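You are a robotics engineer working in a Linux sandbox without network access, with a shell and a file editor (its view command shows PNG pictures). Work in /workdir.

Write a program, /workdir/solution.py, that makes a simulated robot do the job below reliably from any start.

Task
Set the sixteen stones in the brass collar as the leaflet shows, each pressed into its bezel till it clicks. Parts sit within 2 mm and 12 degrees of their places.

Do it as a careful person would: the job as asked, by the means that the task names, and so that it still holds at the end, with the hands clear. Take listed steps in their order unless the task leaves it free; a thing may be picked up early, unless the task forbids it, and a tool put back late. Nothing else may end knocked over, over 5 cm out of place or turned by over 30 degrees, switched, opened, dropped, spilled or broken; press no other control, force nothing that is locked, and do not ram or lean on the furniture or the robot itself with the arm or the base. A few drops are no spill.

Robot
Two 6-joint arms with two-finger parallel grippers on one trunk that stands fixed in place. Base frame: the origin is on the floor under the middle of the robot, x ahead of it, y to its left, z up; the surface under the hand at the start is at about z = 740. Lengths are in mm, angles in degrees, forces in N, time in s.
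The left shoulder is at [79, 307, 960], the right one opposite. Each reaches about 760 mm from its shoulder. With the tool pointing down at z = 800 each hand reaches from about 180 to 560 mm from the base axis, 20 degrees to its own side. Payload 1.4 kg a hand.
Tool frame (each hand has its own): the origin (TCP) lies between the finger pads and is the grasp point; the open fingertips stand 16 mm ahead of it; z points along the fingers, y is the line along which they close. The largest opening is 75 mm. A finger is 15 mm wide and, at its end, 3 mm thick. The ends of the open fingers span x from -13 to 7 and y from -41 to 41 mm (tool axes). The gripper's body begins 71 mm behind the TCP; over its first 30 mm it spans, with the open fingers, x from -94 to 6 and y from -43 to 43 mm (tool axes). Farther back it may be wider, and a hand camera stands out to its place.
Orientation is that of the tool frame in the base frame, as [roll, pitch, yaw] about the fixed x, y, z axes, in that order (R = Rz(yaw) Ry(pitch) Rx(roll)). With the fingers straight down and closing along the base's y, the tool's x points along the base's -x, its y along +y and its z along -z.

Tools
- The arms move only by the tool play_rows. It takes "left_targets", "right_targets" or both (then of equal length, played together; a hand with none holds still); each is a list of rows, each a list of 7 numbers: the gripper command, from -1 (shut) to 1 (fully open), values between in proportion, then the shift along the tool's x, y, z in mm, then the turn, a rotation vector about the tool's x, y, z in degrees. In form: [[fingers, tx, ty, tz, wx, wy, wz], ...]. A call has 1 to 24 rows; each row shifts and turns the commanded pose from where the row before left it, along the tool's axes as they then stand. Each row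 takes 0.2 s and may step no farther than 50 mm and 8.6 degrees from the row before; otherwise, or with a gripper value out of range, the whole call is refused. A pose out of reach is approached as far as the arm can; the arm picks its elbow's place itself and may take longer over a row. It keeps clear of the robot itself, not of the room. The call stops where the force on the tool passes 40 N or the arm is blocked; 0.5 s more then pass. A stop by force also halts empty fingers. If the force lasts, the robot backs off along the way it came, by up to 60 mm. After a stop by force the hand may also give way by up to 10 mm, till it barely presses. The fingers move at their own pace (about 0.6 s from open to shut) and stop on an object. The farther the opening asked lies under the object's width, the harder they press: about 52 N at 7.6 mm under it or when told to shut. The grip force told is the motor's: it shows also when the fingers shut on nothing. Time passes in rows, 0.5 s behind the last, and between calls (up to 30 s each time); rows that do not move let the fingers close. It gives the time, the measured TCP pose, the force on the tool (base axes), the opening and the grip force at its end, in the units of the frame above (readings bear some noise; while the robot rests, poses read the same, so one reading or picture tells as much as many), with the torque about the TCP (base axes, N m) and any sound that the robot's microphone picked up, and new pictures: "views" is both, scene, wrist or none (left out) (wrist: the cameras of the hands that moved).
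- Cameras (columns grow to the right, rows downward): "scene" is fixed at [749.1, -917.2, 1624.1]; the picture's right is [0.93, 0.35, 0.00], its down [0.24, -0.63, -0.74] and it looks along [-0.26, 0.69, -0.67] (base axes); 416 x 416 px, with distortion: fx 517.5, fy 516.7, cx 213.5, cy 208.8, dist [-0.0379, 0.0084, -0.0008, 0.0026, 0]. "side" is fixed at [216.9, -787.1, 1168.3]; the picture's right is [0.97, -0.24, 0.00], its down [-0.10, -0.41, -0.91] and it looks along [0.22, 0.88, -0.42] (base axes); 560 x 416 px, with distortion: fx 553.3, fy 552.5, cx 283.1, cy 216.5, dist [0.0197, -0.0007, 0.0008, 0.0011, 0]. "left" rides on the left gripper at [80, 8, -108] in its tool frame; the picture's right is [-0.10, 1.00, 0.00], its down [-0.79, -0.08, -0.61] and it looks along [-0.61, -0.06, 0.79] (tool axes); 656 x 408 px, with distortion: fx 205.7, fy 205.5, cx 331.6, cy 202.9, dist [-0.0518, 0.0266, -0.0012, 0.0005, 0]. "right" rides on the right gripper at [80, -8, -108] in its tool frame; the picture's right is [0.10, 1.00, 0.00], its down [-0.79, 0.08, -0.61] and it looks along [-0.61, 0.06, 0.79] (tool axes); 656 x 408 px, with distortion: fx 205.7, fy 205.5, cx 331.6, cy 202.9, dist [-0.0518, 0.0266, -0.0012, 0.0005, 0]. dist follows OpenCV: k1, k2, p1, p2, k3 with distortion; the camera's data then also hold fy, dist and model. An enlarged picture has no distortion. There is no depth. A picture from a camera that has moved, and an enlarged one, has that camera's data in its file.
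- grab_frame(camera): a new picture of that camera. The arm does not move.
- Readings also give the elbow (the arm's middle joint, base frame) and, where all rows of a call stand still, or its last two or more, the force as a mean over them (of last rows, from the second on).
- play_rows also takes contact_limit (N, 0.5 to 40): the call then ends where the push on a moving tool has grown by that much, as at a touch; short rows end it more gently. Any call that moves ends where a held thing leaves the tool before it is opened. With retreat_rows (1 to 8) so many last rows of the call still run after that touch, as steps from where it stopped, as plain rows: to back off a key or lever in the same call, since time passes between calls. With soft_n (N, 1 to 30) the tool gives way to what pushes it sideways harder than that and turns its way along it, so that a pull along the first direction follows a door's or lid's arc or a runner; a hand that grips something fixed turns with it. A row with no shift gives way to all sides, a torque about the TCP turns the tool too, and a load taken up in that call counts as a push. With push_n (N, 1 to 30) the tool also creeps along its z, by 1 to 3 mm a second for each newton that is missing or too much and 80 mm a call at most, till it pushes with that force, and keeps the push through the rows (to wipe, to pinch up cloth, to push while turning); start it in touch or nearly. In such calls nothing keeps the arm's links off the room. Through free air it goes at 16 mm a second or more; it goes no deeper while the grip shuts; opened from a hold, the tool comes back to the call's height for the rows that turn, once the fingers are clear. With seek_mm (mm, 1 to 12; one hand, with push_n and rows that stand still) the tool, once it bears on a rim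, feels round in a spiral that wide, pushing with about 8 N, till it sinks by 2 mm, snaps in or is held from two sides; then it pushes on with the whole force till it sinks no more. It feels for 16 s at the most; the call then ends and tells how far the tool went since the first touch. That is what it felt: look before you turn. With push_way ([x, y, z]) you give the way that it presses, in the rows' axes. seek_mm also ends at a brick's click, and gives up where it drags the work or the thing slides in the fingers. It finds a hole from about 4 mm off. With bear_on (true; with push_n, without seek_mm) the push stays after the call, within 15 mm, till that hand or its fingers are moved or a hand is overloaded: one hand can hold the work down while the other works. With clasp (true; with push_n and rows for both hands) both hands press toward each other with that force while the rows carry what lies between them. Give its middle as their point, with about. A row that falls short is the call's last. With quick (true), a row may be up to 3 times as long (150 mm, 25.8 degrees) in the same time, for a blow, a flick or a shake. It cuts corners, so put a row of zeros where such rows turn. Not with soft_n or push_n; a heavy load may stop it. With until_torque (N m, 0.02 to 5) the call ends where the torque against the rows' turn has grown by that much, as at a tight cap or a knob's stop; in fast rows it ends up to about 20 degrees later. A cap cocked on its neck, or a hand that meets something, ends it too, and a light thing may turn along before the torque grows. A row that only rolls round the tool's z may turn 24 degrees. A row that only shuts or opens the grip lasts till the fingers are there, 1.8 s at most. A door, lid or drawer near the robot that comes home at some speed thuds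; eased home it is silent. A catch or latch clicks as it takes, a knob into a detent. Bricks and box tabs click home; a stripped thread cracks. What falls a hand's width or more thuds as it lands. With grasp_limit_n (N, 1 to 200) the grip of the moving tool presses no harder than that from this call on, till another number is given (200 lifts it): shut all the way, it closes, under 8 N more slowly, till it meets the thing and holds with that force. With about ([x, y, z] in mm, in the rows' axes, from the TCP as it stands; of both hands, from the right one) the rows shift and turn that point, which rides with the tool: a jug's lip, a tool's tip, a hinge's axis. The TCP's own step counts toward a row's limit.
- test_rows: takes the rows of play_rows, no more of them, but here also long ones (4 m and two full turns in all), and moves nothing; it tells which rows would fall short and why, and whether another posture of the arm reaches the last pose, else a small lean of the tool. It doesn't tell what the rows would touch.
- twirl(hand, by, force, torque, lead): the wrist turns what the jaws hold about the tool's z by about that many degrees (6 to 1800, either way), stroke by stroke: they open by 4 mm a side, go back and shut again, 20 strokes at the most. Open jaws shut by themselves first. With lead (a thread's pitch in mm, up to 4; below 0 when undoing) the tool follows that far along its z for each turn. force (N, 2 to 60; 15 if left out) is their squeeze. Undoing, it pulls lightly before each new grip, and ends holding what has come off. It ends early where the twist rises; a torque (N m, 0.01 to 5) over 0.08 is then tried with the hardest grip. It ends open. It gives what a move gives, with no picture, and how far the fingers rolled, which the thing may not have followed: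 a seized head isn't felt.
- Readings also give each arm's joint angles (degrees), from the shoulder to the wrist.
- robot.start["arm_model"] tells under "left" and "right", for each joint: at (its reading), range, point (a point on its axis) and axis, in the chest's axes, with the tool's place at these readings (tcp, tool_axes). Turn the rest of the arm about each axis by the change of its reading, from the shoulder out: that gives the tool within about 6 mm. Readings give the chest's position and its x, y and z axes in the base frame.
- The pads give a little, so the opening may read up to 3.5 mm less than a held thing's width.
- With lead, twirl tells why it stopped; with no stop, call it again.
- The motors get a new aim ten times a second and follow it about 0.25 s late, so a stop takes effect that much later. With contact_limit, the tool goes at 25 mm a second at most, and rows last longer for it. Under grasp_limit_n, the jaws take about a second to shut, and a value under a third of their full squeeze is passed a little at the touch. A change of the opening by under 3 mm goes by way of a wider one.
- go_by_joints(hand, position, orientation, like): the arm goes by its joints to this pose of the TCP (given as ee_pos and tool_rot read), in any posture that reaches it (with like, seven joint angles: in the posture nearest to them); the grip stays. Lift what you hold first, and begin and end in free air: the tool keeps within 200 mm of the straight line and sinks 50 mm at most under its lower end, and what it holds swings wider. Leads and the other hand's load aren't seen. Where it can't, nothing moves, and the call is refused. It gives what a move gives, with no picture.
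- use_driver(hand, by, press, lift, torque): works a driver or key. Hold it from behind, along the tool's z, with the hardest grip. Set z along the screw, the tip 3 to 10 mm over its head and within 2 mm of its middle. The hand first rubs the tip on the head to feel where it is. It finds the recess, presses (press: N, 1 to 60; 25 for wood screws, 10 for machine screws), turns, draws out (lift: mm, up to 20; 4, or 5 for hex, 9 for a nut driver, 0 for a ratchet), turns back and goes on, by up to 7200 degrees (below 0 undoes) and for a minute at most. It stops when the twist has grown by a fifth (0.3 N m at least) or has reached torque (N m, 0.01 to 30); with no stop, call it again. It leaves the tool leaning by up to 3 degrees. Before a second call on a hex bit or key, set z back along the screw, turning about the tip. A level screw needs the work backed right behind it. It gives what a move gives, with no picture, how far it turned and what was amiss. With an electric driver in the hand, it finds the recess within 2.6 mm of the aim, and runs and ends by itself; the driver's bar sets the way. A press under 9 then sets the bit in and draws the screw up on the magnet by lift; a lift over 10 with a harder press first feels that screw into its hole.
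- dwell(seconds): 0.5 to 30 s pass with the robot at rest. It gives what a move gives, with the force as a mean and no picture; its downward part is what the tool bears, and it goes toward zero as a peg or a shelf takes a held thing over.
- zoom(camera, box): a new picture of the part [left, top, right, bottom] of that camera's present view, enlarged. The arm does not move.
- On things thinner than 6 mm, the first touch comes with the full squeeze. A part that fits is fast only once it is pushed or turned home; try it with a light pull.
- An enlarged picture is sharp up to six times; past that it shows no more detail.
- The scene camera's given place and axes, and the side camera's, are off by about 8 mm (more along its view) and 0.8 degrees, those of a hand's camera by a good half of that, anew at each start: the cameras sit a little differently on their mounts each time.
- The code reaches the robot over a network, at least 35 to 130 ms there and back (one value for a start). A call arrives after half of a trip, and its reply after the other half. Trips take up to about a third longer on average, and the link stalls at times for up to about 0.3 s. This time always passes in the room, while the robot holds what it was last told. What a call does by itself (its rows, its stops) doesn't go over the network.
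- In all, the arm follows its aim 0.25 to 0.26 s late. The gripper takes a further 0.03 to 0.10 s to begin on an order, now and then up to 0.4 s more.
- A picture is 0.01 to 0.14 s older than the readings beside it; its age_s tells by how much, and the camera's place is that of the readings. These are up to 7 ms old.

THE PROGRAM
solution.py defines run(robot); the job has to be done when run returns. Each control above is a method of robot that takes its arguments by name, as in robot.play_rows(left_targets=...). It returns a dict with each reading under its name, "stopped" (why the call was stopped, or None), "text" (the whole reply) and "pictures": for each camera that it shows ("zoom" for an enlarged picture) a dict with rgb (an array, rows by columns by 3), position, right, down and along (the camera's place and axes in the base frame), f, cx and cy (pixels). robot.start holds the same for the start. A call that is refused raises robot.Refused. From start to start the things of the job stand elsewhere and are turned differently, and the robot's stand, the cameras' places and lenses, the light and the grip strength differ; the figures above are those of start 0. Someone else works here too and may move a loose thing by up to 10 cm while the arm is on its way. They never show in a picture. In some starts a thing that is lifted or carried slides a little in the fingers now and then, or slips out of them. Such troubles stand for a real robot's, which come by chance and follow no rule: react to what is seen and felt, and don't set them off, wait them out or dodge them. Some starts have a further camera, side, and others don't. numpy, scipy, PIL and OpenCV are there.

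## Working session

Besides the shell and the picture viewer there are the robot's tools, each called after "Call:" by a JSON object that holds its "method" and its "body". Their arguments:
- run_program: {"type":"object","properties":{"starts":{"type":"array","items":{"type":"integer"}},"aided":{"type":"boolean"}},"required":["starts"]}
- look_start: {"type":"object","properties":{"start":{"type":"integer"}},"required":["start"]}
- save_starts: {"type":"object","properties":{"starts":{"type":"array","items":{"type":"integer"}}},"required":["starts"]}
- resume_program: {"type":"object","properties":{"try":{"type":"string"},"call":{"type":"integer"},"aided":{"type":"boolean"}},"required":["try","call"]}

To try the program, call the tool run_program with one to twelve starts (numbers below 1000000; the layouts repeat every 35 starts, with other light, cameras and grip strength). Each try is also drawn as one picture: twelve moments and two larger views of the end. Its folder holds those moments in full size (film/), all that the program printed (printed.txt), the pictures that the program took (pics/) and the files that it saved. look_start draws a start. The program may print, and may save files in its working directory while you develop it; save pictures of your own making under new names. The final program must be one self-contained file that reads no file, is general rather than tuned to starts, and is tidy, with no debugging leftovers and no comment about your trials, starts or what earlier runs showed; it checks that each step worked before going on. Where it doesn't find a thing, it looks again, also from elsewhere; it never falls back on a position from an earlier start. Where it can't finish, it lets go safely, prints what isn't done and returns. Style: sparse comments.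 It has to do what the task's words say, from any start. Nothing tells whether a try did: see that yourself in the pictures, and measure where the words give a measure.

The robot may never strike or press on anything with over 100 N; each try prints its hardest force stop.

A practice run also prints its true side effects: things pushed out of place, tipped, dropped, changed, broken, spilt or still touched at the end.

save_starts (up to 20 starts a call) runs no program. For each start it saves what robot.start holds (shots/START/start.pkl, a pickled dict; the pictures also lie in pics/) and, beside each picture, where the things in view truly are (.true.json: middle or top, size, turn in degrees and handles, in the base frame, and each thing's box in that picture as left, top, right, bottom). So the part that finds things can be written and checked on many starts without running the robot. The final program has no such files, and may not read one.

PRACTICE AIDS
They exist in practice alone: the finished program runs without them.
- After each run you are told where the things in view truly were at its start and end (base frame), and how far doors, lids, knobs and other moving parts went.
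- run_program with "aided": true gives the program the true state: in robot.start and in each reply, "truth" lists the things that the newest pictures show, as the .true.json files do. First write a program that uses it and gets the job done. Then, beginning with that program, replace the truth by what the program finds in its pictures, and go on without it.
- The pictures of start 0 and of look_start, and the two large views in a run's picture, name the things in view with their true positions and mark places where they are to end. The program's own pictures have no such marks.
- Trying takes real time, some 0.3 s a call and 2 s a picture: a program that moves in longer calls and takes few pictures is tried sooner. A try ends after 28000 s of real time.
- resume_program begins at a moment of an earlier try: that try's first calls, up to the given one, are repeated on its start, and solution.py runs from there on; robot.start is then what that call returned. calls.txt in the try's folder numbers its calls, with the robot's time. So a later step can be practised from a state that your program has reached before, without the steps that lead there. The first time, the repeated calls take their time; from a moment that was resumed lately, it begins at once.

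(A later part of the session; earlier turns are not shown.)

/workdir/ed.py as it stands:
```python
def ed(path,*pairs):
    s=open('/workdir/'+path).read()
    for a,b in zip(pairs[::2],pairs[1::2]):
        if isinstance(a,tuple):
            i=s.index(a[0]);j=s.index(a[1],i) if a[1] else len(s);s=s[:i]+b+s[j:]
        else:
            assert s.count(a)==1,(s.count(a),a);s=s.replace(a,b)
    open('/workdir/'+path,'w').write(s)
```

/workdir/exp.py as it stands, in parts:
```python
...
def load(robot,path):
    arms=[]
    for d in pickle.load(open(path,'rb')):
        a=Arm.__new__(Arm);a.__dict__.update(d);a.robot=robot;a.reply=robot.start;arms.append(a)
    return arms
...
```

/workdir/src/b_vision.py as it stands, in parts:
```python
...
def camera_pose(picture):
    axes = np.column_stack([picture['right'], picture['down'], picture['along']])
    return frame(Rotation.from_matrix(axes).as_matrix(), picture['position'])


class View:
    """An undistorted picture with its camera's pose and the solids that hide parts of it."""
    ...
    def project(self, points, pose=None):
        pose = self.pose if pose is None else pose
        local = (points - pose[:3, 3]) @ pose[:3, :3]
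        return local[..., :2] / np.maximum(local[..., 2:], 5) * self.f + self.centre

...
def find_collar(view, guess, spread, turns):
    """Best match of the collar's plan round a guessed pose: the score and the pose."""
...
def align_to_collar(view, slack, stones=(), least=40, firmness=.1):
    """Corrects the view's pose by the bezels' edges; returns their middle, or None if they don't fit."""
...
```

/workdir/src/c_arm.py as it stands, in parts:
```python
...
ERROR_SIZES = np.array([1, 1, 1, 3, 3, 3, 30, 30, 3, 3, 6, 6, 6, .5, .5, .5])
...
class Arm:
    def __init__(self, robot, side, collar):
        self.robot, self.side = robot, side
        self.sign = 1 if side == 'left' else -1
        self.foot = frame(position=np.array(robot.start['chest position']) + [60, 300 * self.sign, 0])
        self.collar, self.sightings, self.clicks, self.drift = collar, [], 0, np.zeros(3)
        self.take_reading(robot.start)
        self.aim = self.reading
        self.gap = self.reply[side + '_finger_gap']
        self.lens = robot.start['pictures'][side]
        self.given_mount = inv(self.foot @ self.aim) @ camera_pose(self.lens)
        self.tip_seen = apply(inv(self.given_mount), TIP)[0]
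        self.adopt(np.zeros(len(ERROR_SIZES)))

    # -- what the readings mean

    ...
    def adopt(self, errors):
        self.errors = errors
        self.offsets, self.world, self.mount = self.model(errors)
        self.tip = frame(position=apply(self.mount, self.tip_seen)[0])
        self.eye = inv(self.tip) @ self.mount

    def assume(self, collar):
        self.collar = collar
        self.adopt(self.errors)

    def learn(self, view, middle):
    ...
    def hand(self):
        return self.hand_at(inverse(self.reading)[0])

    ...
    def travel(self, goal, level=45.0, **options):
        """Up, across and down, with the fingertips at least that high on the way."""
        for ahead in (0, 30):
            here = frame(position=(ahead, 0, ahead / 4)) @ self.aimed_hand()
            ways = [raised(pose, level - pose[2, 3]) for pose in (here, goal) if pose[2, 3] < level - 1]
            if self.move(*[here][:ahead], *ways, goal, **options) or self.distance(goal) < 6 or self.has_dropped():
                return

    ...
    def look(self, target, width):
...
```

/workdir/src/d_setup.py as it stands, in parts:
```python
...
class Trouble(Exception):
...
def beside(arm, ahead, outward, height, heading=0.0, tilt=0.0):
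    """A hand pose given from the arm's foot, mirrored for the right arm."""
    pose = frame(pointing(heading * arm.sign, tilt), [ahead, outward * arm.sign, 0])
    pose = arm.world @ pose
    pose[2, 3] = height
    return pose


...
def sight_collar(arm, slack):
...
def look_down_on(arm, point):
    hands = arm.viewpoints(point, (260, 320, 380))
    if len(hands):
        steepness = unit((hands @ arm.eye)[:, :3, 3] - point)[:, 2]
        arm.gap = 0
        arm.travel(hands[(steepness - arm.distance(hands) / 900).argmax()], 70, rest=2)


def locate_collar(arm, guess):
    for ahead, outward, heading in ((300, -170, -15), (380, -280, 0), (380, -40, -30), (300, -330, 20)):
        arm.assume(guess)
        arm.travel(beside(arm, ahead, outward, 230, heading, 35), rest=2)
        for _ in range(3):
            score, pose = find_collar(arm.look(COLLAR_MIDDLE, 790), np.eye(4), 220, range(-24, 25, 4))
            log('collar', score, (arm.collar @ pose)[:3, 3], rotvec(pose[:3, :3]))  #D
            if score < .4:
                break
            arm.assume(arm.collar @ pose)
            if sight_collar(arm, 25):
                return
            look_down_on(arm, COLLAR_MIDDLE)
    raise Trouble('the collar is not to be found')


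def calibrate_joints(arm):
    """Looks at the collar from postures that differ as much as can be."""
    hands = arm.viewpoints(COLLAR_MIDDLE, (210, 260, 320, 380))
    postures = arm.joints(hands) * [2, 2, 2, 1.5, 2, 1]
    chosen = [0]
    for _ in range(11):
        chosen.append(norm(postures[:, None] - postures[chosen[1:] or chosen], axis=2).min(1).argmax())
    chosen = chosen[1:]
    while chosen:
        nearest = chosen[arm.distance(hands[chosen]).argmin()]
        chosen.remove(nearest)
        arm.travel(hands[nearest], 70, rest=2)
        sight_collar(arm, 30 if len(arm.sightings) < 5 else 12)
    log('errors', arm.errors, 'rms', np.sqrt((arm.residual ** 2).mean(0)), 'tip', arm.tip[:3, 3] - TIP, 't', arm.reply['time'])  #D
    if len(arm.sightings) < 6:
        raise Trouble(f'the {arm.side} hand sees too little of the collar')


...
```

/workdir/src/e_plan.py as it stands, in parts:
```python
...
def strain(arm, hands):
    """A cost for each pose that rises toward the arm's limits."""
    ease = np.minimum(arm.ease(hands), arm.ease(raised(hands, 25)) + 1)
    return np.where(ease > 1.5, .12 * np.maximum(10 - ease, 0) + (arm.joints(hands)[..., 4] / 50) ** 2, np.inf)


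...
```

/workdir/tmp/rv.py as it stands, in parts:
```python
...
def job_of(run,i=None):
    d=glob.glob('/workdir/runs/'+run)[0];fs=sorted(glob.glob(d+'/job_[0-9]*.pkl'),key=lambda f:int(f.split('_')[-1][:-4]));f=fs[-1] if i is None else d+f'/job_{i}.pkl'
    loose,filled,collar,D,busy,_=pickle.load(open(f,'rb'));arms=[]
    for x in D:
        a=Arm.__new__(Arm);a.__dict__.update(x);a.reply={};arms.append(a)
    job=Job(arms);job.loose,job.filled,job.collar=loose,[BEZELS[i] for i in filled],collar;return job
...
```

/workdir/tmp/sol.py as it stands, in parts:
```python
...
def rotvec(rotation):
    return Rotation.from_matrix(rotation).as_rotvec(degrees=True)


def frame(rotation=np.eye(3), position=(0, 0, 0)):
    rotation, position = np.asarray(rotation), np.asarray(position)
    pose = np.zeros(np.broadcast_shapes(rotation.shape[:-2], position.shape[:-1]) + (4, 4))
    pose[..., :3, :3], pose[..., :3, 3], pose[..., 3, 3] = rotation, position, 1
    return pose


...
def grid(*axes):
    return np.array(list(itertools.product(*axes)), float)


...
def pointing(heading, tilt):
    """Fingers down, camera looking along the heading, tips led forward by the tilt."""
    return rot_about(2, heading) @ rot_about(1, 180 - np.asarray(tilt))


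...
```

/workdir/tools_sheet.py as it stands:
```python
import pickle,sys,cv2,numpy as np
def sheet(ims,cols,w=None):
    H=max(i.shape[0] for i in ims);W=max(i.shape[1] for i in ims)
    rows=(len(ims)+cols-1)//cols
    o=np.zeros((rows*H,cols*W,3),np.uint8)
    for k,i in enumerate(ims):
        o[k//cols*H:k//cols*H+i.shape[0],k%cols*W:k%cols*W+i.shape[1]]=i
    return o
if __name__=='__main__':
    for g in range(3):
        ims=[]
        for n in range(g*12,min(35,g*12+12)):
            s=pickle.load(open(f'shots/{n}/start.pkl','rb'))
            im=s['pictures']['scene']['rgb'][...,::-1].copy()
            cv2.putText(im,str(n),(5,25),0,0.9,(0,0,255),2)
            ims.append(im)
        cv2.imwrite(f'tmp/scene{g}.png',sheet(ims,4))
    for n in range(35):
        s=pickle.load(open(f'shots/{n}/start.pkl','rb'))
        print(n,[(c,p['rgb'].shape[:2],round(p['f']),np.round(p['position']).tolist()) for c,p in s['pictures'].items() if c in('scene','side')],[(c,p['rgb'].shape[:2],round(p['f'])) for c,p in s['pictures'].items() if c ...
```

```bash
cd /workdir/tmp && cat > t30.py <<'E'
from rv import *
d='/workdir/runs/037_start30'
F=sorted(glob.glob(d+'/pics/*zoom.png'))[15:]
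true=frame(position=[636,156,752])
ims=[]
for f in F[:6]:
    pic=json.load(open(f[:-3]+'json'));pic['rgb']=cv2.imread(f)[...,::-1].copy()
    v=View(pic,inv(true)@camera_pose(pic))
    print(f[-12:],pic['f'],pic['rgb'].shape,v.pose[:3,3],v.pose[:3,2]*100)
    im=np.ascontiguousarray(v.rgb[...,::-1]).copy()
    for X in CUPS: cv2.polylines(im,[np.round(cv2.convexHull(v.project(X).astype(np.float32))*8).astype(np.int32)],True,(0,255,0),1,cv2.LINE_AA,3)
    ims.append(im)
print([i.shape for i in ims])
cv2.imwrite('a.png',np.vstack([np.hstack([cv2.resize(i,(656,408)) for i in ims[k:k+2]]) for k in (0,2,4)]))
E
python t30.py; cat ../runs/037_start30/pics/000_right.json; cat ../runs/037_start30/pics/000_left.json
```

```text
045_zoom.png 392.2 (412, 656, 3) [-400.2 -328.1  284.6] [ 90.3  30.4 -30.5]
046_zoom.png 1206.3 (412, 656, 3) [-400.2 -328.1  284.6] [ 90.3  30.4 -30.5]
048_zoom.png 269.1 (412, 656, 3) [-165.3 -176.6  129. ] [ 89.8  42.2 -12.6]
049_zoom.png 703.2 (412, 656, 3) [-165.3 -176.6  129. ] [ 89.8  42.2 -12.6]
052_zoom.png 297.3 (412, 656, 3) [-211.4 -119.2  139.6] [ 69.4  70.7 -13.5]
053_zoom.png 770.3 (412, 656, 3) [-211.4 -119.2  139.6] [ 69.4  70.7 -13.5]
[(412, 656, 3), (412, 656, 3), (412, 656, 3), (412, 656, 3), (412, 656, 3), (412, 656, 3)]
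{"position": [214.7, -415.4, 1068.2], "right": [-0.0973, 0.9953, -0.0098], "down": [0.792, 0.0835, 0.6048], "along": [0.6027, 0.051, -0.7964], "f": 205.7, "cx": 331.6, "cy": 202.9, "fy": 205.5, "dist": [-0.0518, 0.0266, -0.0012, 0.0005, 0], "model": "radial", "age_s": 0.108}{"position": [236.4, 295.0, 1070.8], "right": [0.0975, 0.9952, -0.0059], "down": [0.7878, -0.0736, 0.6116], "along": [0.6082, -0.0643, -0.7912], "f": 205.7, "cx": 331.6, "cy": 202.9, "fy": 205.5, "dist": [-0.0518, 0.0266, -0.0012, 0.0005, 0], "model": "radial", "age_s": 0.112}
```

View /workdir/tmp/a.png

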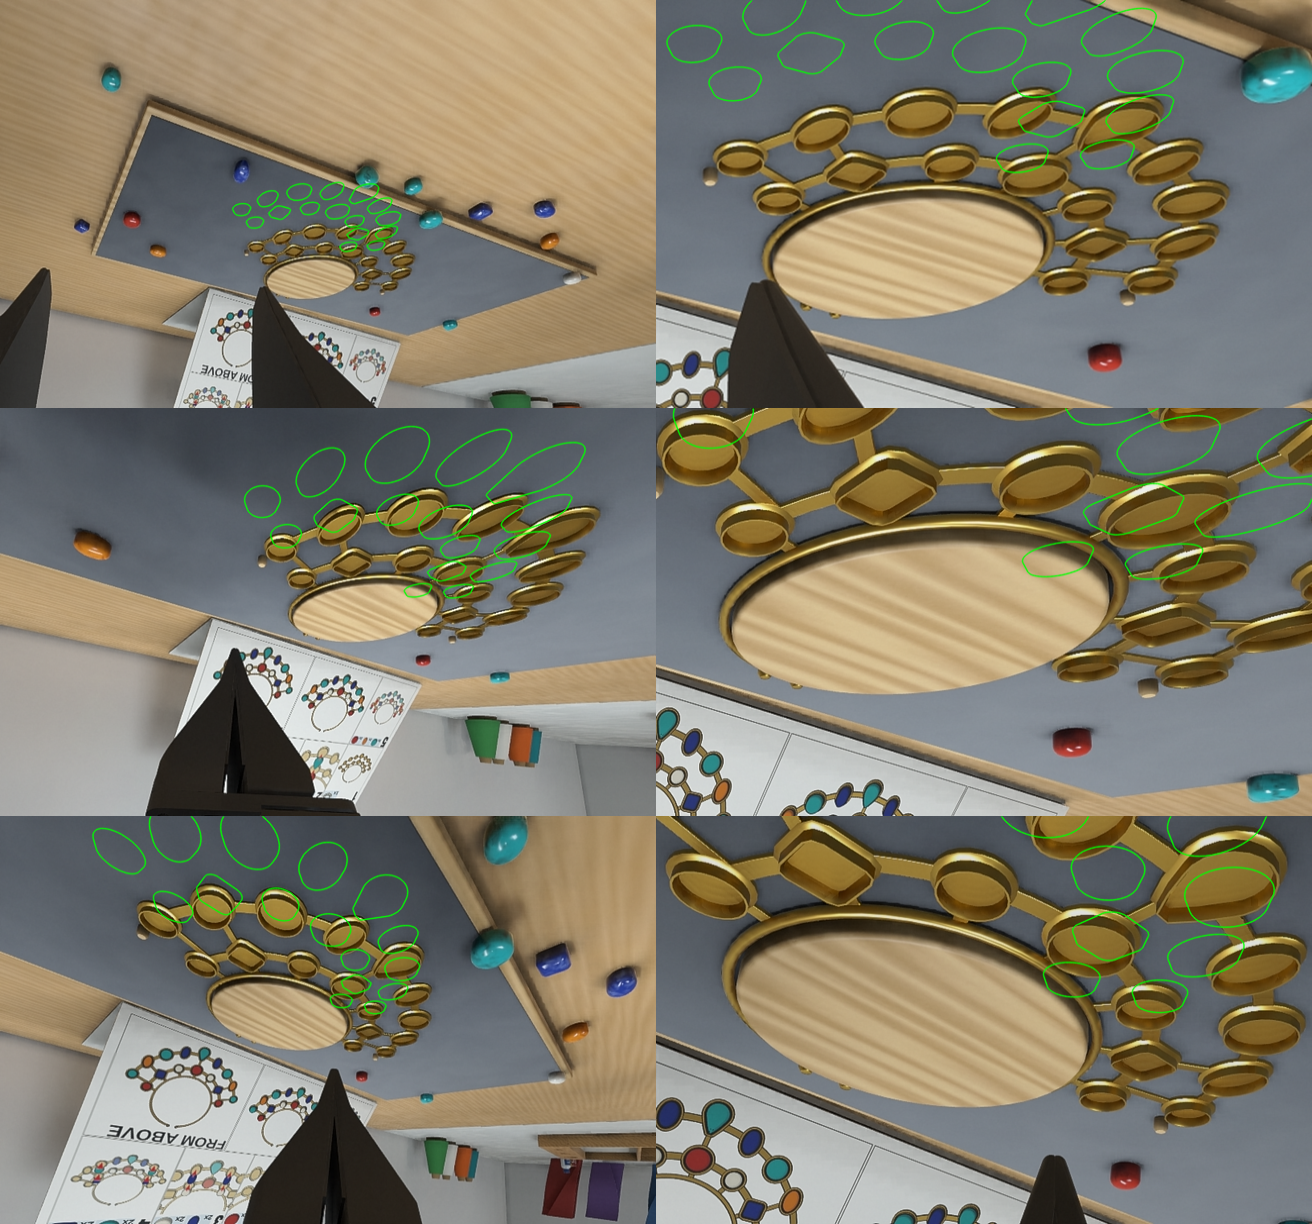

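```bash
cd /workdir/tmp && cat > t31.py <<'E'
from rv import *
d='/workdir/runs/037_start30'
F=sorted(glob.glob(d+'/pics/*zoom.png'))[15:]
true=frame(position=[636,156,752])
for f in F[0:24:2]:
    pic=json.load(open(f[:-3]+'json'));pic['rgb']=cv2.imread(f)[...,::-1].copy()
    P=inv(true)@camera_pose(pic)
    t=time.time();res=[]
    for a in range(-12,13,3):
      for b in (-6,0,6):
        v=View(pic,P@frame(rot([a,0,b])))
        s,pose=find_collar(v,np.eye(4),150,range(-12,13,4));res.append((s,a,b,pose))
    res.sort(key=lambda r:-r[0])
    s,a,b,pose=res[0]
    v=View(pic,inv(pose)@P@frame(rot([a,0,b])))
    m=align_to_collar(v,25,least=100)
    print(f[-12:],[(round(r[0],2),r[1],r[2]) for r in res[:4]],pose[:3,3],m,getattr(v,'quality',None),'err',(inv(P)@v.pose)[:3,3],rotvec((inv(P)@v.pose)[:3,:3]),round(time.time()-t))
E
python t31.py
```

```text
045_zoom.png [(0.78, 3, -6), (0.78, 6, 0), (0.68, 0, -6), (0.64, 9, 6)] [-3. 12.  0.] [-70.5  -4.8   2.7] (534, 0.2657908749863906) err [-10.1  -5.3   1.3] [ 4.2 -0.6 -2.1] 2
048_zoom.png [(0.79, 3, -6), (0.76, 9, 0), (0.74, 6, -6), (0.67, 6, 0)] [ 4.5 18.   0. ] [-71.   -2.9   3. ] (560, 0.22567320852951644) err [ -9.  -11.2   2.8] [ 5.  -0.2 -1.7] 2
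052_zoom.png [(0.77, 9, 0), (0.75, 9, -6), (0.74, 6, -6), (0.74, 6, 0)] [-10.5   6.    0. ] [-69.5  -2.3   2.9] (569, 0.2581421784627378) err [-10.6 -13.3  -2. ] [ 5.6 -0.1 -0.8] 2
056_zoom.png [(0.82, 3, -6), (0.74, 6, 0), (0.73, 0, -6), (0.69, 9, 0)] [-9. 12.  0.] [-69.4  -0.2   2.6] (576, 0.2676001003979336) err [-7.6 -6.8  5.7] [ 2.8 -1.  -4.1] 2
060_zoom.png [(0.79, 6, 0), (0.78, 6, -6), (0.69, 6, 6), (0.68, 9, -6)] [-6.  13.5  0. ] [-68.9  -0.2   2.6] (593, 0.28068854979979) err [-10.4  -9.2  -2.1] [ 5.3 -0.4 -0.8] 2
064_zoom.png [(0.79, 6, 0), (0.77, 6, -6), (0.68, 9, -6), (0.68, 6, 6)] [-6.  13.5  0. ] [-70.7  -1.7   2.6] (571, 0.2682806056064731) err [-11.6  -9.5  -1.5] [ 5.3 -0.1 -0.7] 2
069_zoom.png [(0.78, 3, 0), (0.76, 6, 6), (0.67, 0, -6), (0.65, 9, 6)] [13.5  4.5  0. ] [-71.3  -4.4   2.8] (501, 0.3151247114058919) err [-4.2 -4.4  0.3] [4.1 0.9 2.2] 2
072_zoom.png [(0.8, 6, 0), (0.78, 6, -6), (0.74, 9, -6), (0.72, 9, 0)] [-3.  13.5  0. ] [-68.9  -0.6   2.7] (591, 0.25159142187332584) err [-11.1 -11.1  -1.9] [ 5.4  0.2 -0.5] 2
076_zoom.png [(0.79, 3, -6), (0.74, 6, 0), (0.72, 9, 0), (0.71, 6, -6)] [ 7.5 16.5  0. ] [-71.2  -5.3   2.9] (518, 0.2413638112246462) err [-7.4 -9.8  2.2] [ 4.9  0.2 -1.6] 2
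079_zoom.png [(0.81, 0, -6), (0.72, 3, -6), (0.69, -3, -6), (0.67, 3, 0)] [-7.5 25.5  0. ] [-68.4  -0.2   2.6] (574, 0.2585822357617813) err [-7.4 -8.3 12.9] [-0.8 -1.8 -5.5] 2
083_zoom.png [(0.79, 6, 0), (0.78, 6, -6), (0.69, 9, -6), (0.69, 6, 6)] [-6.  10.5  0. ] [-69.8  -1.1   2.7] (576, 0.2801822440156631) err [-9.5 -8.7 -1.7] [ 5.2  0.1 -0.8] 2
086_zoom.png [(0.79, 6, 0), (0.78, 6, -6), (0.69, 6, 6), (0.69, 9, -6)] [-4.5 10.5  0. ] [-69.3  -0.7   2.7] (582, 0.2834454577030576) err [-8.9 -8.7 -1.6] [ 5.2  0.  -0.8] 2
```

```bash
cd /workdir && grep -c "sight failed" runs/03[3-7]*/log.txt | tr '\n' ' '; echo; grep -h "^errors" runs/03[3-7]*/log.txt | awk '{print}' | cut -c1-170 | head -70; grep -h "^collar 0" runs/03[3-7]*/log.txt | cut -c8-11 | sort | uniq -c | tr '\n' ' '
```

```text
runs/035_start21/log.txt:0 runs/035_start22/log.txt:0 runs/035_start27/log.txt:0 runs/035_start28/log.txt:0 runs/035_start30/log.txt:3 runs/035_start31/log.txt:0 runs/035_start32/log.txt:0 runs/035_start33/log.txt:0 runs/035_start34/log.txt:0 runs/035_start9/log.txt:1 runs/036_start9/log.txt:0 runs/037_start30/log.txt:12 runs/037_start36/log.txt:1 runs/037_start39/log.txt:0 runs/037_start43/log.txt:0 runs/037_start44/log.txt:0 runs/037_start46/log.txt:0 runs/037_start48/log.txt:0 runs/037_start50/log.txt:1 runs/037_start54/log.txt:0 runs/037_start55/log.txt:0 runs/037_start59/log.txt:0 runs/037_start61/log.txt:0 
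errors [-0.   0.3  0.1  0.   0.6 -0.1 -1.7  2.9 -3.6  0.1  3.3 -1.6 -2.1 -0.1 -0.  -0. ] rms [1.2 0.8 1.2 0.3 0.3 0.2] tip [ 0.5  0.5 -1.8] t 58.7 
errors [ 0.   0.7  0.3 -1.8 -0.5 -1.5 14.4  3.2 -4.1  0.2 -3.  -2.9  6.2  0.1  0.1  0.1] rms [1.  1.3 1.4 0.3 0.4 0.2] tip [ 1.2 -0.4 -2.4] t 118.9 
errors [ 0.2  0.2 -0.   1.   0.8  3.6 -4.8 12.2 -1.3 -3.7 -0.8 -1.3  1.5  0.6 -0.   0.1] rms [1.4 0.8 1.  0.2 0.2 0.2] tip [ 0.9 -0.2 -2.7] t 63.6 
errors [  0.1   0.2   0.4  -0.   -1.4  -0.9  -2.9 -11.6  -0.5  -0.4  -4.6   6.2   3.6   0.    0.2   0. ] rms [1.2 1.3 1.6 0.2 0.3 0.2] tip [-0.4  0.7 -2. ] t 128.9 
errors [ -0.1   0.4   0.3   1.8  -1.6  -1.7 -34.   -3.4  -1.7   3.1  -1.9  -2.4  -0.2  -0.2  -0.2  -0.2] rms [1.3 1.  1.2 0.2 0.3 0.2] tip [-0.9  0.3 -2.5] t 57.7 
errors [-0.5  0.   0.6 -2.   1.2 -4.  -2.4 14.7 -1.5  4.9  4.3  1.1 -8.9  0.2 -0.3 -0.4] rms [1.1 0.8 1.1 0.3 0.3 0.2] tip [ 0.1 -0.4 -3.4] t 128.6 
errors [-0.1  0.3 -0.  -3.9  1.9  0.8 53.5 -7.4 -3.4  0.3 -2.5  0.  -3.2 -0.2 -0.1 -0.1] rms [1.3 0.8 0.9 0.2 0.2 0.2] tip [-1.2  1.7 -2.4] t 63.6 
errors [  0.2   0.7   0.2   2.    2.7   2.9 -42.   -8.4  -0.3  -3.4   0.5  -0.    5.5   0.2  -0.1   0. ] rms [1.3 1.1 0.9 0.2 0.2 0.2] tip [-0.   0.2 -2.5] t 124.8 
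errors [ -0.2   0.2   0.2   0.5  -1.2  -2.3 -25.5   0.7  -4.6   3.5   6.8  -0.9  -9.3   0.2   0.3   0.2] rms [1.2 1.2 1.  0.3 0.4 0.2] tip [-0.5 -0.8 -1.6] t 55.2 
errors [  0.    0.4   0.3   0.7   0.7  -0.6 -19.7  15.   -3.1  -0.2   6.1  -0.1  -5.9   0.2   0.    0. ] rms [1.5 1.  1.5 0.4 0.4 0.2] tip [-0.1 -1.3 -1.4] t 54.3 
errors [ -0.3   0.3   0.5   2.1   1.8  -3.4 -51.4 -12.3   2.1   4.4   4.7   1.   -3.5  -0.1  -0.   -0.1] rms [1.3 0.5 0.8 0.2 0.3 0.2] tip [ 0.6  0.  -3.2] t 122.2 
errors [-0.1  0.4 -0.2  0.   1.2  0.8  3.1  6.6 -1.1  0.2  0.8 -0.1 -7.7  0.  -0.2 -0.1] rms [1.3 1.  1.  0.2 0.2 0.2] tip [-0.2  1.1 -3. ] t 60.0 
errors [ -0.1   0.4   0.6   2.2   1.2  -1.  -51.8 -17.6   0.3   0.7   1.2   1.9  -1.5  -0.1   0.3   0.2] rms [1.1 1.1 1.4 0.3 0.4 0.2] tip [-0.8  1.2 -3.7] t 127.0 
errors [ -0.1   0.    0.1   1.7   1.3   0.1 -18.8  21.4  -0.6   0.1   0.9  -1.2  -2.9   0.3   0.1   0.1] rms [1.1 0.9 1.2 0.2 0.2 0.1] tip [-0.2  0.9 -1.8] t 63.9 
errors [ 0.1  0.5  0.3 -1.7 -1.9 -0.6 10.7 -3.5 -4.3 -0.1  6.4  0.3 -5.8  0.2  0.3  0.2] rms [1.  0.8 1.4 0.3 0.3 0.2] tip [ 0.4 -0.  -2.7] t 122.7 
errors [ -0.    0.3   0.    2.6   0.1  -1.5 -29.   16.8  -0.3  -0.4  -3.9   4.5  -1.3   0.2   0.   -0.1] rms [1.6 1.  0.8 0.4 0.2 0.2] tip [ 0.4 -0.3 -2.2] t 63.4 
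errors [ 0.1  0.4  0.2 -3.1 -2.5  1.4 44.4 11.8 -3.9 -0.1  5.   2.8  1.9  0.4 -0.1 -0.1] rms [0.9 1.1 2.  0.3 0.3 0.2] tip [ 1.   1.6 -2.4] t 115.5 
errors [  0.2  -0.    0.6   0.9   1.5   1.2 -13.8  18.6  -1.7  -3.7  -4.   -4.8   1.7   0.1   0.2   0.2] rms [1.  1.8 1.3 0.2 0.2 0.2] tip [-0.3 -0.  -2.6] t 52.7 
errors [ -0.1   0.3   0.1   2.7  -1.4  -2.4 -15.2 -25.6  -0.1   3.1  -5.3  -1.2   4.5   0.4   0.   -0. ] rms [1.2 0.9 0.8 0.3 0.3 0.2] tip [ 1.8 -0.8 -1.9] t 116.0 
errors [ -0.2   0.2   0.3   0.4  -1.2  -2.3 -25.8   0.8  -4.6   3.5   6.8  -0.9  -9.6   0.2   0.3   0.2] rms [1.2 1.1 1.  0.3 0.4 0.2] tip [-0.6 -0.8 -1.7] t 55.5 
errors [ -0.2   0.2   0.9   2.1   2.3  -0.8 -30.2  36.6  -3.4   0.5   1.8   0.5  -1.3   0.6   0.5   0.3] rms [1.2 0.9 1.2 0.2 0.3 0.2] tip [-1.4  0.6 -1.4] t 60.1 
errors [ 0.3  0.6  0.4 -0.2  0.4  4.  11.5  7.2  0.3 -4.  -4.7  3.3  2.9  0.2 -0.1 -0. ] rms [0.4 1.3 1.5 0.2 0.1 0.2] tip [ 0.1 -1.1 -2.7] t 122.3 
errors [-0.2  0.2  0.7  0.5  1.5 -0.7 -7.7 20.  -3.3  0.1  1.1  2.  -3.9 -0.2 -0.1 -0.1] rms [1.  0.8 0.8 0.2 0.2 0.1] tip [-0.4  1.  -3.3] t 64.2 
errors [-0.4  0.4 -0.3 -2.5  1.  -1.9 26.1 32.  -0.6  3.5  1.9 -2.6 -3.9  0.4  0.2  0.1] rms [0.7 1.2 0.8 0.1 0.1 0.2] tip [ 0.4 -0.7 -2.1] t 117.3 
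errors [-0.5  0.1  0.2 -2.   2.5 -2.7 19.8 13.6 -2.7  4.5 10.   4.  -2.2 -0.2  0.1 -0.1] rms [1.2 0.9 0.9 0.2 0.2 0.2] tip [ 0.5 -0.9 -2.7] t 65.7 
errors [-0.1  0.7  0.1 -3.1 -2.4 -2.  39.   4.7 -1.4  3.  -3.7 -4.5 -0.6  0.2  0.3  0.2] rms [1.  0.9 1.  0.2 0.2 0.2] tip [ 1.   0.9 -5.6] t 127.8 
errors [  0.2  -0.2   0.8   1.    1.3   1.4 -21.8  24.3  -3.   -3.6   2.1  -2.7  -0.6   0.1   0.1   0.2] rms [0.8 1.5 1.6 0.3 0.2 0.2] tip [-0.4  0.1 -1. ] t 53.7 
errors [ -0.2   0.9  -0.4   2.7  -1.5  -3.  -35.5 -24.3  -0.3   3.3  -4.4   3.1   4.6   0.    0.   -0.1] rms [2.1 1.3 1.4 0.2 0.4 0.2] tip [ 1.4 -0.1 -2.3] t 118.6 
errors [ -0.1   0.2   0.3  -3.2  -1.5  -0.9  28.3 -23.7  -3.8   3.3   2.2   0.6  -6.7  -0.2  -0.1  -0.1] rms [1.1 1.3 1.1 0.3 0.3 0.2] tip [-0.7  0.8 -2.9] t 61.1 
errors [ -0.1   0.    1.   -1.8  -0.7  -1.2  -4.1   3.5  -0.6   0.5   9.4   3.  -17.5   0.2   0.1   0. ] rms [1.2 1.1 1.2 0.4 0.4 0.2] tip [-0.6  0.5 -2.7] t 121.6 
errors [ -0.    0.3  -0.    2.8  -0.2   1.  -38.8  24.8   0.1  -0.3  -2.2   1.8   1.9   0.5   0.1   0. ] rms [1.2 1.2 1.3 0.3 0.3 0.2] tip [ 0.5  0.3 -2.5] t 58.1 
errors [ -0.1   0.4   0.6   1.7   1.1   1.2 -30.9 -11.9  -0.6   0.7  -4.7   1.    2.4   0.2  -0.1  -0. ] rms [1.2 1.  1.3 0.3 0.3 0.2] tip [-0.2  1.  -3.4] t 117.0 
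errors [  0.1   0.3   0.9   3.2  -0.3   1.4 -29.1   3.5  -2.4  -0.4  -1.2  -0.8   1.7  -0.1  -0.3  -0.2] rms [1.  1.5 1.4 0.5 0.3 0.2] tip [-0.6 -1.4 -1.4] t 66.7 
errors [ -0.    0.6   0.3   2.1   0.4  -0.1 -57.9 -27.8   1.    0.4   9.7   3.4  -6.8   0.6   0.1   0. ] rms [1.1 0.9 0.9 0.2 0.2 0.2] tip [ 1.3  0.9 -2.6] t 134.5 
errors [  0.1   0.5  -0.4   1.8  -1.2  -1.2 -24.5   3.1   0.3  -0.4  -1.1  -1.5  -3.1   0.5   0.1   0. ] rms [1.  1.  1.  0.2 0.2 0.1] tip [ 0.2 -1.  -3.1] t 63.2 
errors [  0.5   0.3   0.3   0.1  -2.1   2.5   4.8 -12.9  -3.1  -3.8   1.3   3.2  -5.6   0.4   0.    0. ] rms [0.9 0.9 1.  0.2 0.1 0.2] tip [ 1.2  0.4 -3.2] t 126.4 
errors [  0.3   0.2   0.4   0.9   0.1   3.4 -23.6  11.9  -3.9  -4.2   5.2  -0.2  -0.5  -0.6   0.    0.1] rms [1.5 1.  1.4 0.3 0.3 0.2] tip [0.5 0.7 0.2] t 56.8 
errors [ -0.2   0.5   0.2   2.7  -0.3  -2.4 -46.9 -30.8   0.7   3.9   5.1  -3.7  -6.7  -0.1  -0.1  -0.1] rms [0.9 1.  1.1 0.3 0.4 0.2] tip [ 0.2 -0.2 -2. ] t 123.8 
errors [-0.2  0.2  0.4  1.6  2.1 -1.3 -4.6 26.5 -3.   0.4 -4.5  1.1 -3.2 -0.2 -0.2 -0.2] rms [1.2 1.3 1.  0.1 0.3 0.2] tip [-1.   0.3 -1.3] t 56.6 
errors [ 0.2  0.4  0.2 -2.7 -0.4  2.4 23.8 10.8 -1.9 -4.2  2.3  4.2 -6.6  0.4  0.1  0.1] rms [1.  0.9 0.8 0.3 0.2 0.1] tip [ 0.  -0.8 -2.5] t 133.1 
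errors [  0.3  -0.    0.7   0.4  -0.    3.2 -11.6   5.9  -3.4  -4.1  -0.1   2.9  -1.   -0.   -0.5  -0.3] rms [1.2 0.7 1.7 0.3 0.2 0.1] tip [-0.6 -1.3 -0.6] t 68.0 
errors [  0.5   0.6   0.3   0.7  -0.2   6.8  -9.6 -20.4  -0.3  -7.7   7.1  -1.5  -0.2   0.1  -0.6  -0.2] rms [0.9 1.  1.  0.2 0.3 0.2] tip [ 1.1  0.8 -2.4] t 136.6 
      1 0.33       2 0.46       1 0.49       1 0.50       3 0.51       3 0.52       1 0.53       1 0.54       2 0.55       1 0.56       1 0.58       4 0.59       3 0.60       1 0.61       1 0.64       2 0.65       2 0.66       1 0.67       2 0.68       2 0.69       2 0.71       4 0.72       2 0.73       2 0.74       1 0.75       3 0.76       4 0.77       1 0.78       3 0.80       2 0.82       1 0.83 
```

```bash
cd /workdir && cat > tmp/e1.py <<'E'
import sys; sys.path.insert(0,'/workdir')
from ed import ed
ed('/workdir/src/d_setup.py',
('def locate_collar(arm, guess):','def calibrate_joints'),
'''def match_collar(arm):
    """Searches a wide view for the collar, for all likely errors of the wrist, and adopts a good match."""
    view, matches = arm.look(COLLAR_MIDDLE, 790), []
    for errors in grid(range(-9, 10, 3), (-5, 0, 5)) @ np.eye(len(ERROR_SIZES))[[3, 5]]:
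        arm.assume(arm.collar, errors)
        view.pose = arm.hand() @ arm.eye
        matches.append((*find_collar(view, np.eye(4), 220, range(-24, 25, 4)), errors))
    score, pose, errors = max(matches, key=lambda match: match[0])
    log('collar', score, (arm.collar @ pose)[:3, 3], rotvec(pose[:3, :3]), errors[[3, 5]])  #D
    arm.assume(arm.collar @ pose, errors)
    return score > .45


def locate_collar(arm, guess):
    for ahead, outward, heading in ((300, -170, -15), (380, -280, 0), (380, -40, -30), (300, -330, 20)):
        arm.assume(guess)
        arm.travel(beside(arm, ahead, outward, 230, heading, 35), rest=2)
        for _ in range(3):
            if not match_collar(arm):
                break
            if sight_collar(arm, 25):
                return
            look_down_on(arm, COLLAR_MIDDLE)
    arm.assume(guess)
    raise Trouble('the collar is not to be found')


''')
ed('/workdir/src/c_arm.py',
'''    def assume(self, collar):
        self.collar = collar
        self.adopt(self.errors)
''','''    def assume(self, collar, errors=np.zeros(len(ERROR_SIZES))):
        self.collar = collar
        self.adopt(errors)
''',
'''        self.collar, self.sightings, self.clicks, self.drift = collar, [], 0, np.zeros(3)
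''','''        self.sightings, self.clicks, self.drift = [], 0, np.zeros(3)
''',
'''        self.adopt(np.zeros(len(ERROR_SIZES)))

''','''        self.assume(collar)

''')
E
python tmp/e1.py && cat ed.py && sed -n 60,110p src/d_setup.py; tail -150 runs/037_start39/log.txt | head -70
```

```text
  drop small red [-17.  76.  15.] t0 | d [-0.5  2.   0.1] yaw -0.0  
  lies small red [-17.  77.   9.] t0 [0] | d [-1.1  1.6 -0.4] yaw -0.0  
    heard: snap 
  press [-1.5  1.7 -1.4] [-7.5  1.8  7.8] 
SAVE 15 1710.2 
PLAN small red stone at -78 degrees left relay [-183.   39.   -6.] (-1, 2)->(15, 2) held [-10.2   0.   -5.6] gap 31 cost 0.6 tilt 0->0 t 1710.2 #210
  hover [78.3 90.2  8.9] [ 0.6 -1.1  3.5] -0.4 
  touch [ 0.1  0.8 -0.5] [-3.9  0.5  3.5] 
  shut 13.8 15.0 moved [-0.1  0.2 -0.1] 0.0 under -0.3 ray -0.79 [5.7 5.8] 
found small red [-330.   25.   -4.] t0 2 1.04 | d [-3.7  2.2  1.8] yaw 0.0  #214
PLAN small red stone at -78 degrees right set [-330.   25.   -6.] (45, 53)->(45, 53) held [-4.8 -0.  -3.6] gap 31 cost 4.6 tilt 0->0 t 1753.5 #214
  hover [84.3 92.7 11.1] [ 0.5 -1.3  1.7] -0.0 
  touch [0.1 0.9 0.9] [-0.9 -0.2  4.5] 
  shut 13.6 15.0 moved [0.1 0.  1. ] 0.0 under 0.9 ray -0.07 [5.3 5.3] 
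  over [0.1 0.  0.1] [5.5 6.6] [0 0] 
found small red [-310. -127.   -5.] t0 2 1.13 | d [-3.5 -0.9  1.2] yaw 0.0  #220
collar again [ 1.3 -1.6 -0. ] -0.15228253719021018 False 
PLAN small red stone at -78 degrees right set [-310. -127.   -6.] (43, 53)->(30, 53) held [-4.8  0.  -3.6] gap 31 cost 4.9 tilt 0->0 t 1810.2 #220
  hover [75.8 90.3  9. ] [1.6 0.8 0.5] 0.3 
  touch [0.6 0.6 0.9] [-3.7 -3.4  6.4] 
  shut 13.6 15.0 moved [0.1 0.  1. ] 0.0 under 1.0 ray -0.06 [5.4 6.6] 
  over [-0.  0.  0.] [5.6 6.5] [0 0] 
found small red [-311. -128.   -5.] t0 2 1.12 | d [-3.2 -1.3  1.2] yaw 0.0  #226
collar again [ 1.3 -1.6 -0. ] -0.17772640236779683 False 
PLAN small red stone at -78 degrees right set [-311. -128.   -6.] (30, 53)->(30, 53) held [-4.8 -0.  -3.6] gap 31 cost 4.9 tilt 0->0 t 1859.2 #226
  hover [79.1 89.2  9.3] [1.1 1.  0.6] 0.5 
  touch [-0.8  0.2  0.9] [-0.3 -0.8  5.1] 
  shut 13.6 15.0 moved [-0.1  0.2  0.1] 0.0 under 1.0 ray -0.07 [5.3 6.6] 
  over [0.2 0.  0.1] [5.8 5.7] [0 0] 
found small red [-312. -127.   -5.] t0 2 1.17 | d [-3.5 -1.1  1.2] yaw -0.0  #232
collar again [ 1.5 -1.7 -0. ] -0.185253619571381 False 
PLAN small red stone at -78 degrees right set [-312. -127.   -6.] (42, 53)->(30, 53) held [-4.8 -0.  -3.6] gap 31 cost 4.9 tilt 0->0 t 1908.7 #232
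  hover [77.9 90.4  9. ] [0.8 2.1 1. ] 0.9 
  touch [0.2 0.2 0.8] [0.9 0.4 1.4] 
  shut 13.6 15.0 moved [ 0.3 -0.3  0.2] 0.0 under 0.8 ray -0.07 [5.1 6.3] 
  over [-0.3  0.6 -0.2] [5.7 5.8] [0 0] 
found small red [-311. -129.   -5.] t0 2 1.16 | d [-3.  -0.9  1.1] yaw -0.0  #238
collar again [ 1.5 -1.7 -0. ] -0.1685469903923596 False 
PLAN small red stone at -78 degrees right set [-311. -129.   -6.] (42, 53)->(30, 53) held [-4.8  0.  -3.6] gap 31 cost 4.9 tilt 0->0 t 1957.3 #238
  hover [78.4 89.   7.9] [1.1 1.6 0.9] 0.5 
  touch [-0.2 -2.4  1.4] [-2.8 -0.9  1.9] 
  shut 13.6 15.0 moved [0.1 0.  1. ] 0.0 under 1.2 ray -0.07 [5.3 5.8] 
  over [ 0.3 -0.   0.2] [5.8 6.4] [0 0] 
found small red [-312. -128.   -5.] t0 2 1.23 | d [-3.9 -0.5  1.2] yaw 0.0  #244
collar again [ 1.7 -1.5 -0. ] -0.17501812502865627 False 
PLAN small red stone at -78 degrees right set [-312. -128.   -6.] (42, 53)->(45, 53) held [-4.8  0.  -3.6] gap 31 cost 4.8 tilt 0->0 t 2008.0 #244
  hover [78.3 89.5  8.5] [1.4 1.2 0.7] 0.1 
  touch [ 0.4 -0.2  1.4] [-1.5 -1.6  1.7] 
  shut 13.6 15.0 moved [-0.2  0.3  0.8] 0.0 under 1.1 ray -0.06 [5.1 6.3] 
  over [-0.  0.  0.] [5.5 5.6] [0 0] 
found small red [-313. -128.   -5.] t0 2 1.19 | d [-3.6 -1.1  1.4] yaw -0.0  #250
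collar again [ 1.4 -1.4 -0. ] -0.18936101377970488 False 
PLAN small red stone at -78 degrees right set [-313. -128.   -6.] (35, 53)->(30, 53) held [-4.8  0.  -3.6] gap 31 cost 4.8 tilt 0->0 t 2057.0 #250
  hover [80.3 88.8  9.4] [1.7 0.5 0.6] 0.1 
  touch [1.  1.1 1.2] [-2.1 -2.4  2.9] 
  shut 13.6 15.0 moved [-0.2  0.4  1. ] 0.0 under 1.1 ray -0.06 [5.6 6.3] 
  over [0.2 0.  0.1] [5.8 6.6] [0 0] 
found small red [-314. -129.   -5.] t0 2 1.29 | d [-3.8 -1.1  1.3] yaw 0.0  #256
collar again [ 1.3 -1.4 -0. ] -0.18313354762999265 False 
PLAN small red stone at -78 degrees right set [-314. -129.   -6.] (34, 53)->(30, 53) held [-4.8  0.  -3.6] gap 31 cost 4.9 tilt 0->0 t 2107.9 #256
  hover [78.7 89.4  9.6] [1.4 0.7 0.5] 0.0 
  touch [-0.  -0.9  1.3] [-4.4 -1.8  4.7] 
  shut 13.4 15.0 moved [-0.1  0.2  0.6] 0.0 under 1.2 ray -0.07 [5.2 5.5] 
  over [ 0.2 -0.2  0.1] [5.8 6.8] [0 0] 
found small red [-311. -127.   -5.] t0 2 1.27 | d [-3.3 -1.3  1.5] yaw 0.0  #262
collar again [ 1.1 -1.5 -0. ] -0.18391127185443998 False 
PLAN small red stone at -78 degrees right set [-311. -127.   -6.] (42, 53)->(45, 53) held [-4.8  0.  -3.6] gap 31 cost 4.7 tilt 0->0 t 2157.4 #262
  hover [78.3 89.4  8.5] [1.1 1.5 0.8] 0.6 
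  touch [0.5 0.5 1.4] [-2.  -2.9  4.2] 
  shut 13.8 15.0 moved [-0.   0.2  1.9] 0.0 under 0.7 ray -0.05 [5.3 6. ] Traceback (most recent call last):
  File "/workdir/tmp/e1.py", line 3, in <module>
    ed('/workdir/src/d_setup.py',
    ~~^^^^^^^^^^^^^^^^^^^^^^^^^^^
    ('def locate_collar(arm, guess):','def calibrate_joints'),
    ^^^^^^^^^^^^^^^^^^^^^^^^^^^^^^^^^^^^^^^^^^^^^^^^^^^^^^^^^^
    ...<26 lines>...
    
    
    ''')
    ^^^^
  File "/workdir/ed.py", line 2, in ed
    s=open('/workdir/'+path).read()
      ~~~~^^^^^^^^^^^^^^^^^^
FileNotFoundError: [Errno 2] No such file or directory: '/workdir//workdir/src/d_setup.py'
```

```bash
cd /workdir && sed -i "s#'/workdir/src/#'src/#" tmp/e1.py && python tmp/e1.py; grep -H " set \[" runs/03[2-7]*/log.txt | grep -E "\->\(-?[0-9]+, (37|43|49|53|57)\)" | sed -E 's/runs\/([0-9]+_start[0-9]+).*PLAN (.*) stone at (.*) degrees (.*) set.*->(\(.*\)) held.*/\1 \3 \4 \5/' | uniq -c | awk '{printf "%s | ", $0} END{print ""}' | tr -s ' '
```

```text
 1 035_start21 -78 right (45, 37) | 1 035_start28 -78 right (60, 37) | 1 036_start9 26 left (-30, 37) | 1 036_start9 52 left (-45, 43) | 1 036_start9 -52 right (45, 37) | 1 036_start9 72 left (-45, 43) | 1 036_start9 54 left (0, 37) | 4 036_start9 78 left (-45, 49) | 1 036_start9 -78 right (45, 43) | 1 037_start39 -26 left (0, 37) | 1 037_start39 -36 right (30, 37) | 1 037_start39 52 left (-45, 37) | 1 037_start39 -52 right (45, 49) | 1 037_start39 -72 right (30, 43) | 1 037_start39 -54 right (0, 43) | 1 037_start39 78 left (-45, 43) | 1 037_start39 -78 right (45, 53) | 4 037_start39 -78 right (30, 53) | 1 037_start39 -78 right (45, 53) | 2 037_start39 -78 right (30, 53) | 1 037_start39 -78 right (45, 53) | 4 037_start39 -78 right (30, 53) | 1 037_start39 -78 right (45, 53) | 2 037_start39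 -78 right (30, 53) | 1 037_start39 -78 right (45, 53) | 1 037_start39 -78 right (30, 53) | 1 037_start39 -78 right (45, 53) | 1 037_start44 26 left (-30, 37) | 1 037_start44 52 left (-45, 43) | 1 037_start44 -52 right (45, 37) | 1 037_start44 72 left (-30, 37) | 1 037_start44 54 left (0, 37) | 14 037_start44 78 left (-45, 49) | 1 037_start44 -78 right (45, 43) | 1 037_start55 78 left (-45, 37) | 1 037_start59 78 left (-45, 37) | 
```

```bash
cd /workdir/tmp && cat > t32.py <<'E'
from rv import *
for run in ('037_start39','037_start44'):
  job=job_of(run,15)
  print(run,[ (a.foot@inv(a.world))[:3,3] for a in job.arms])
  for b in BEZELS:
    out=[]
    for arm in job.arms:
        best=None
        for tilt in range(20,60,1):
            H=frame(pointing(np.arange(-90,91,5.),np.full(37,tilt)),np.r_[b.place,9.5])
            H[:,:3,3]+=H[:,:3,:3]@[4.8,0,3.6]; H[:,2,3]=9.5
            s=strain(arm,H)
            if np.isfinite(s).any(): best=(tilt,np.arange(-90,91,5)[s.argmin()]);break
        out.append(best)
    if min(o[0] if o else 99 for o in out)>25: print(b.name,out)
E
python t32.py; python - <<'E'
import pickle
s=pickle.load(open('/workdir/shots/4/start.pkl','rb'))
for j in s['arm_model']['right']['joints'] if 'joints' in s['arm_model']['right'] else s['arm_model']['right']: print(j)
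E
```

```text
037_start39 [array([682.8,  58. , 748.7]), array([701.1,  54.2, 748.1])]
large red stone at 0 degrees [(28, -25), (44, 35)]
small white stone at 26 degrees [(27, -20), (51, 35)]
small white stone at -26 degrees [(33, -25), (41, 30)]
large teal stone at -36 degrees [(32, -30), (33, 30)]
square blue stone at 52 degrees [(29, -20), None]
square blue stone at -52 degrees [(41, -30), (43, 25)]
small teal stone at 72 degrees [(29, -15), None]
small teal stone at -72 degrees [(49, -30), (41, 25)]
oval orange stone at -54 degrees [(40, -30), (36, 25)]
small red stone at 78 degrees [(35, -15), None]
small red stone at -78 degrees [(50, -30), (49, 25)]
037_start44 [array([683.6, -39.7, 749. ]), array([678.5, -52.1, 748.7])]
large red stone at 0 degrees [(39, -30), (28, 25)]
small white stone at 26 degrees [(36, -30), (33, 25)]
small white stone at -26 degrees [(45, -35), (26, 20)]
large teal stone at 36 degrees [(28, -30), (32, 30)]
square blue stone at 52 degrees [(38, -25), (40, 30)]
square blue stone at -52 degrees [(54, -35), (29, 20)]
small teal stone at 72 degrees [(36, -20), (49, 30)]
small teal stone at -72 degrees [None, (29, 15)]
oval orange stone at 54 degrees [(31, -25), (40, 30)]
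small red stone at 78 degrees [(43, -25), (49, 30)]
small red stone at -78 degrees [None, (35, 15)]
at
range
point
axis
slides
tcp
tool_axes
```

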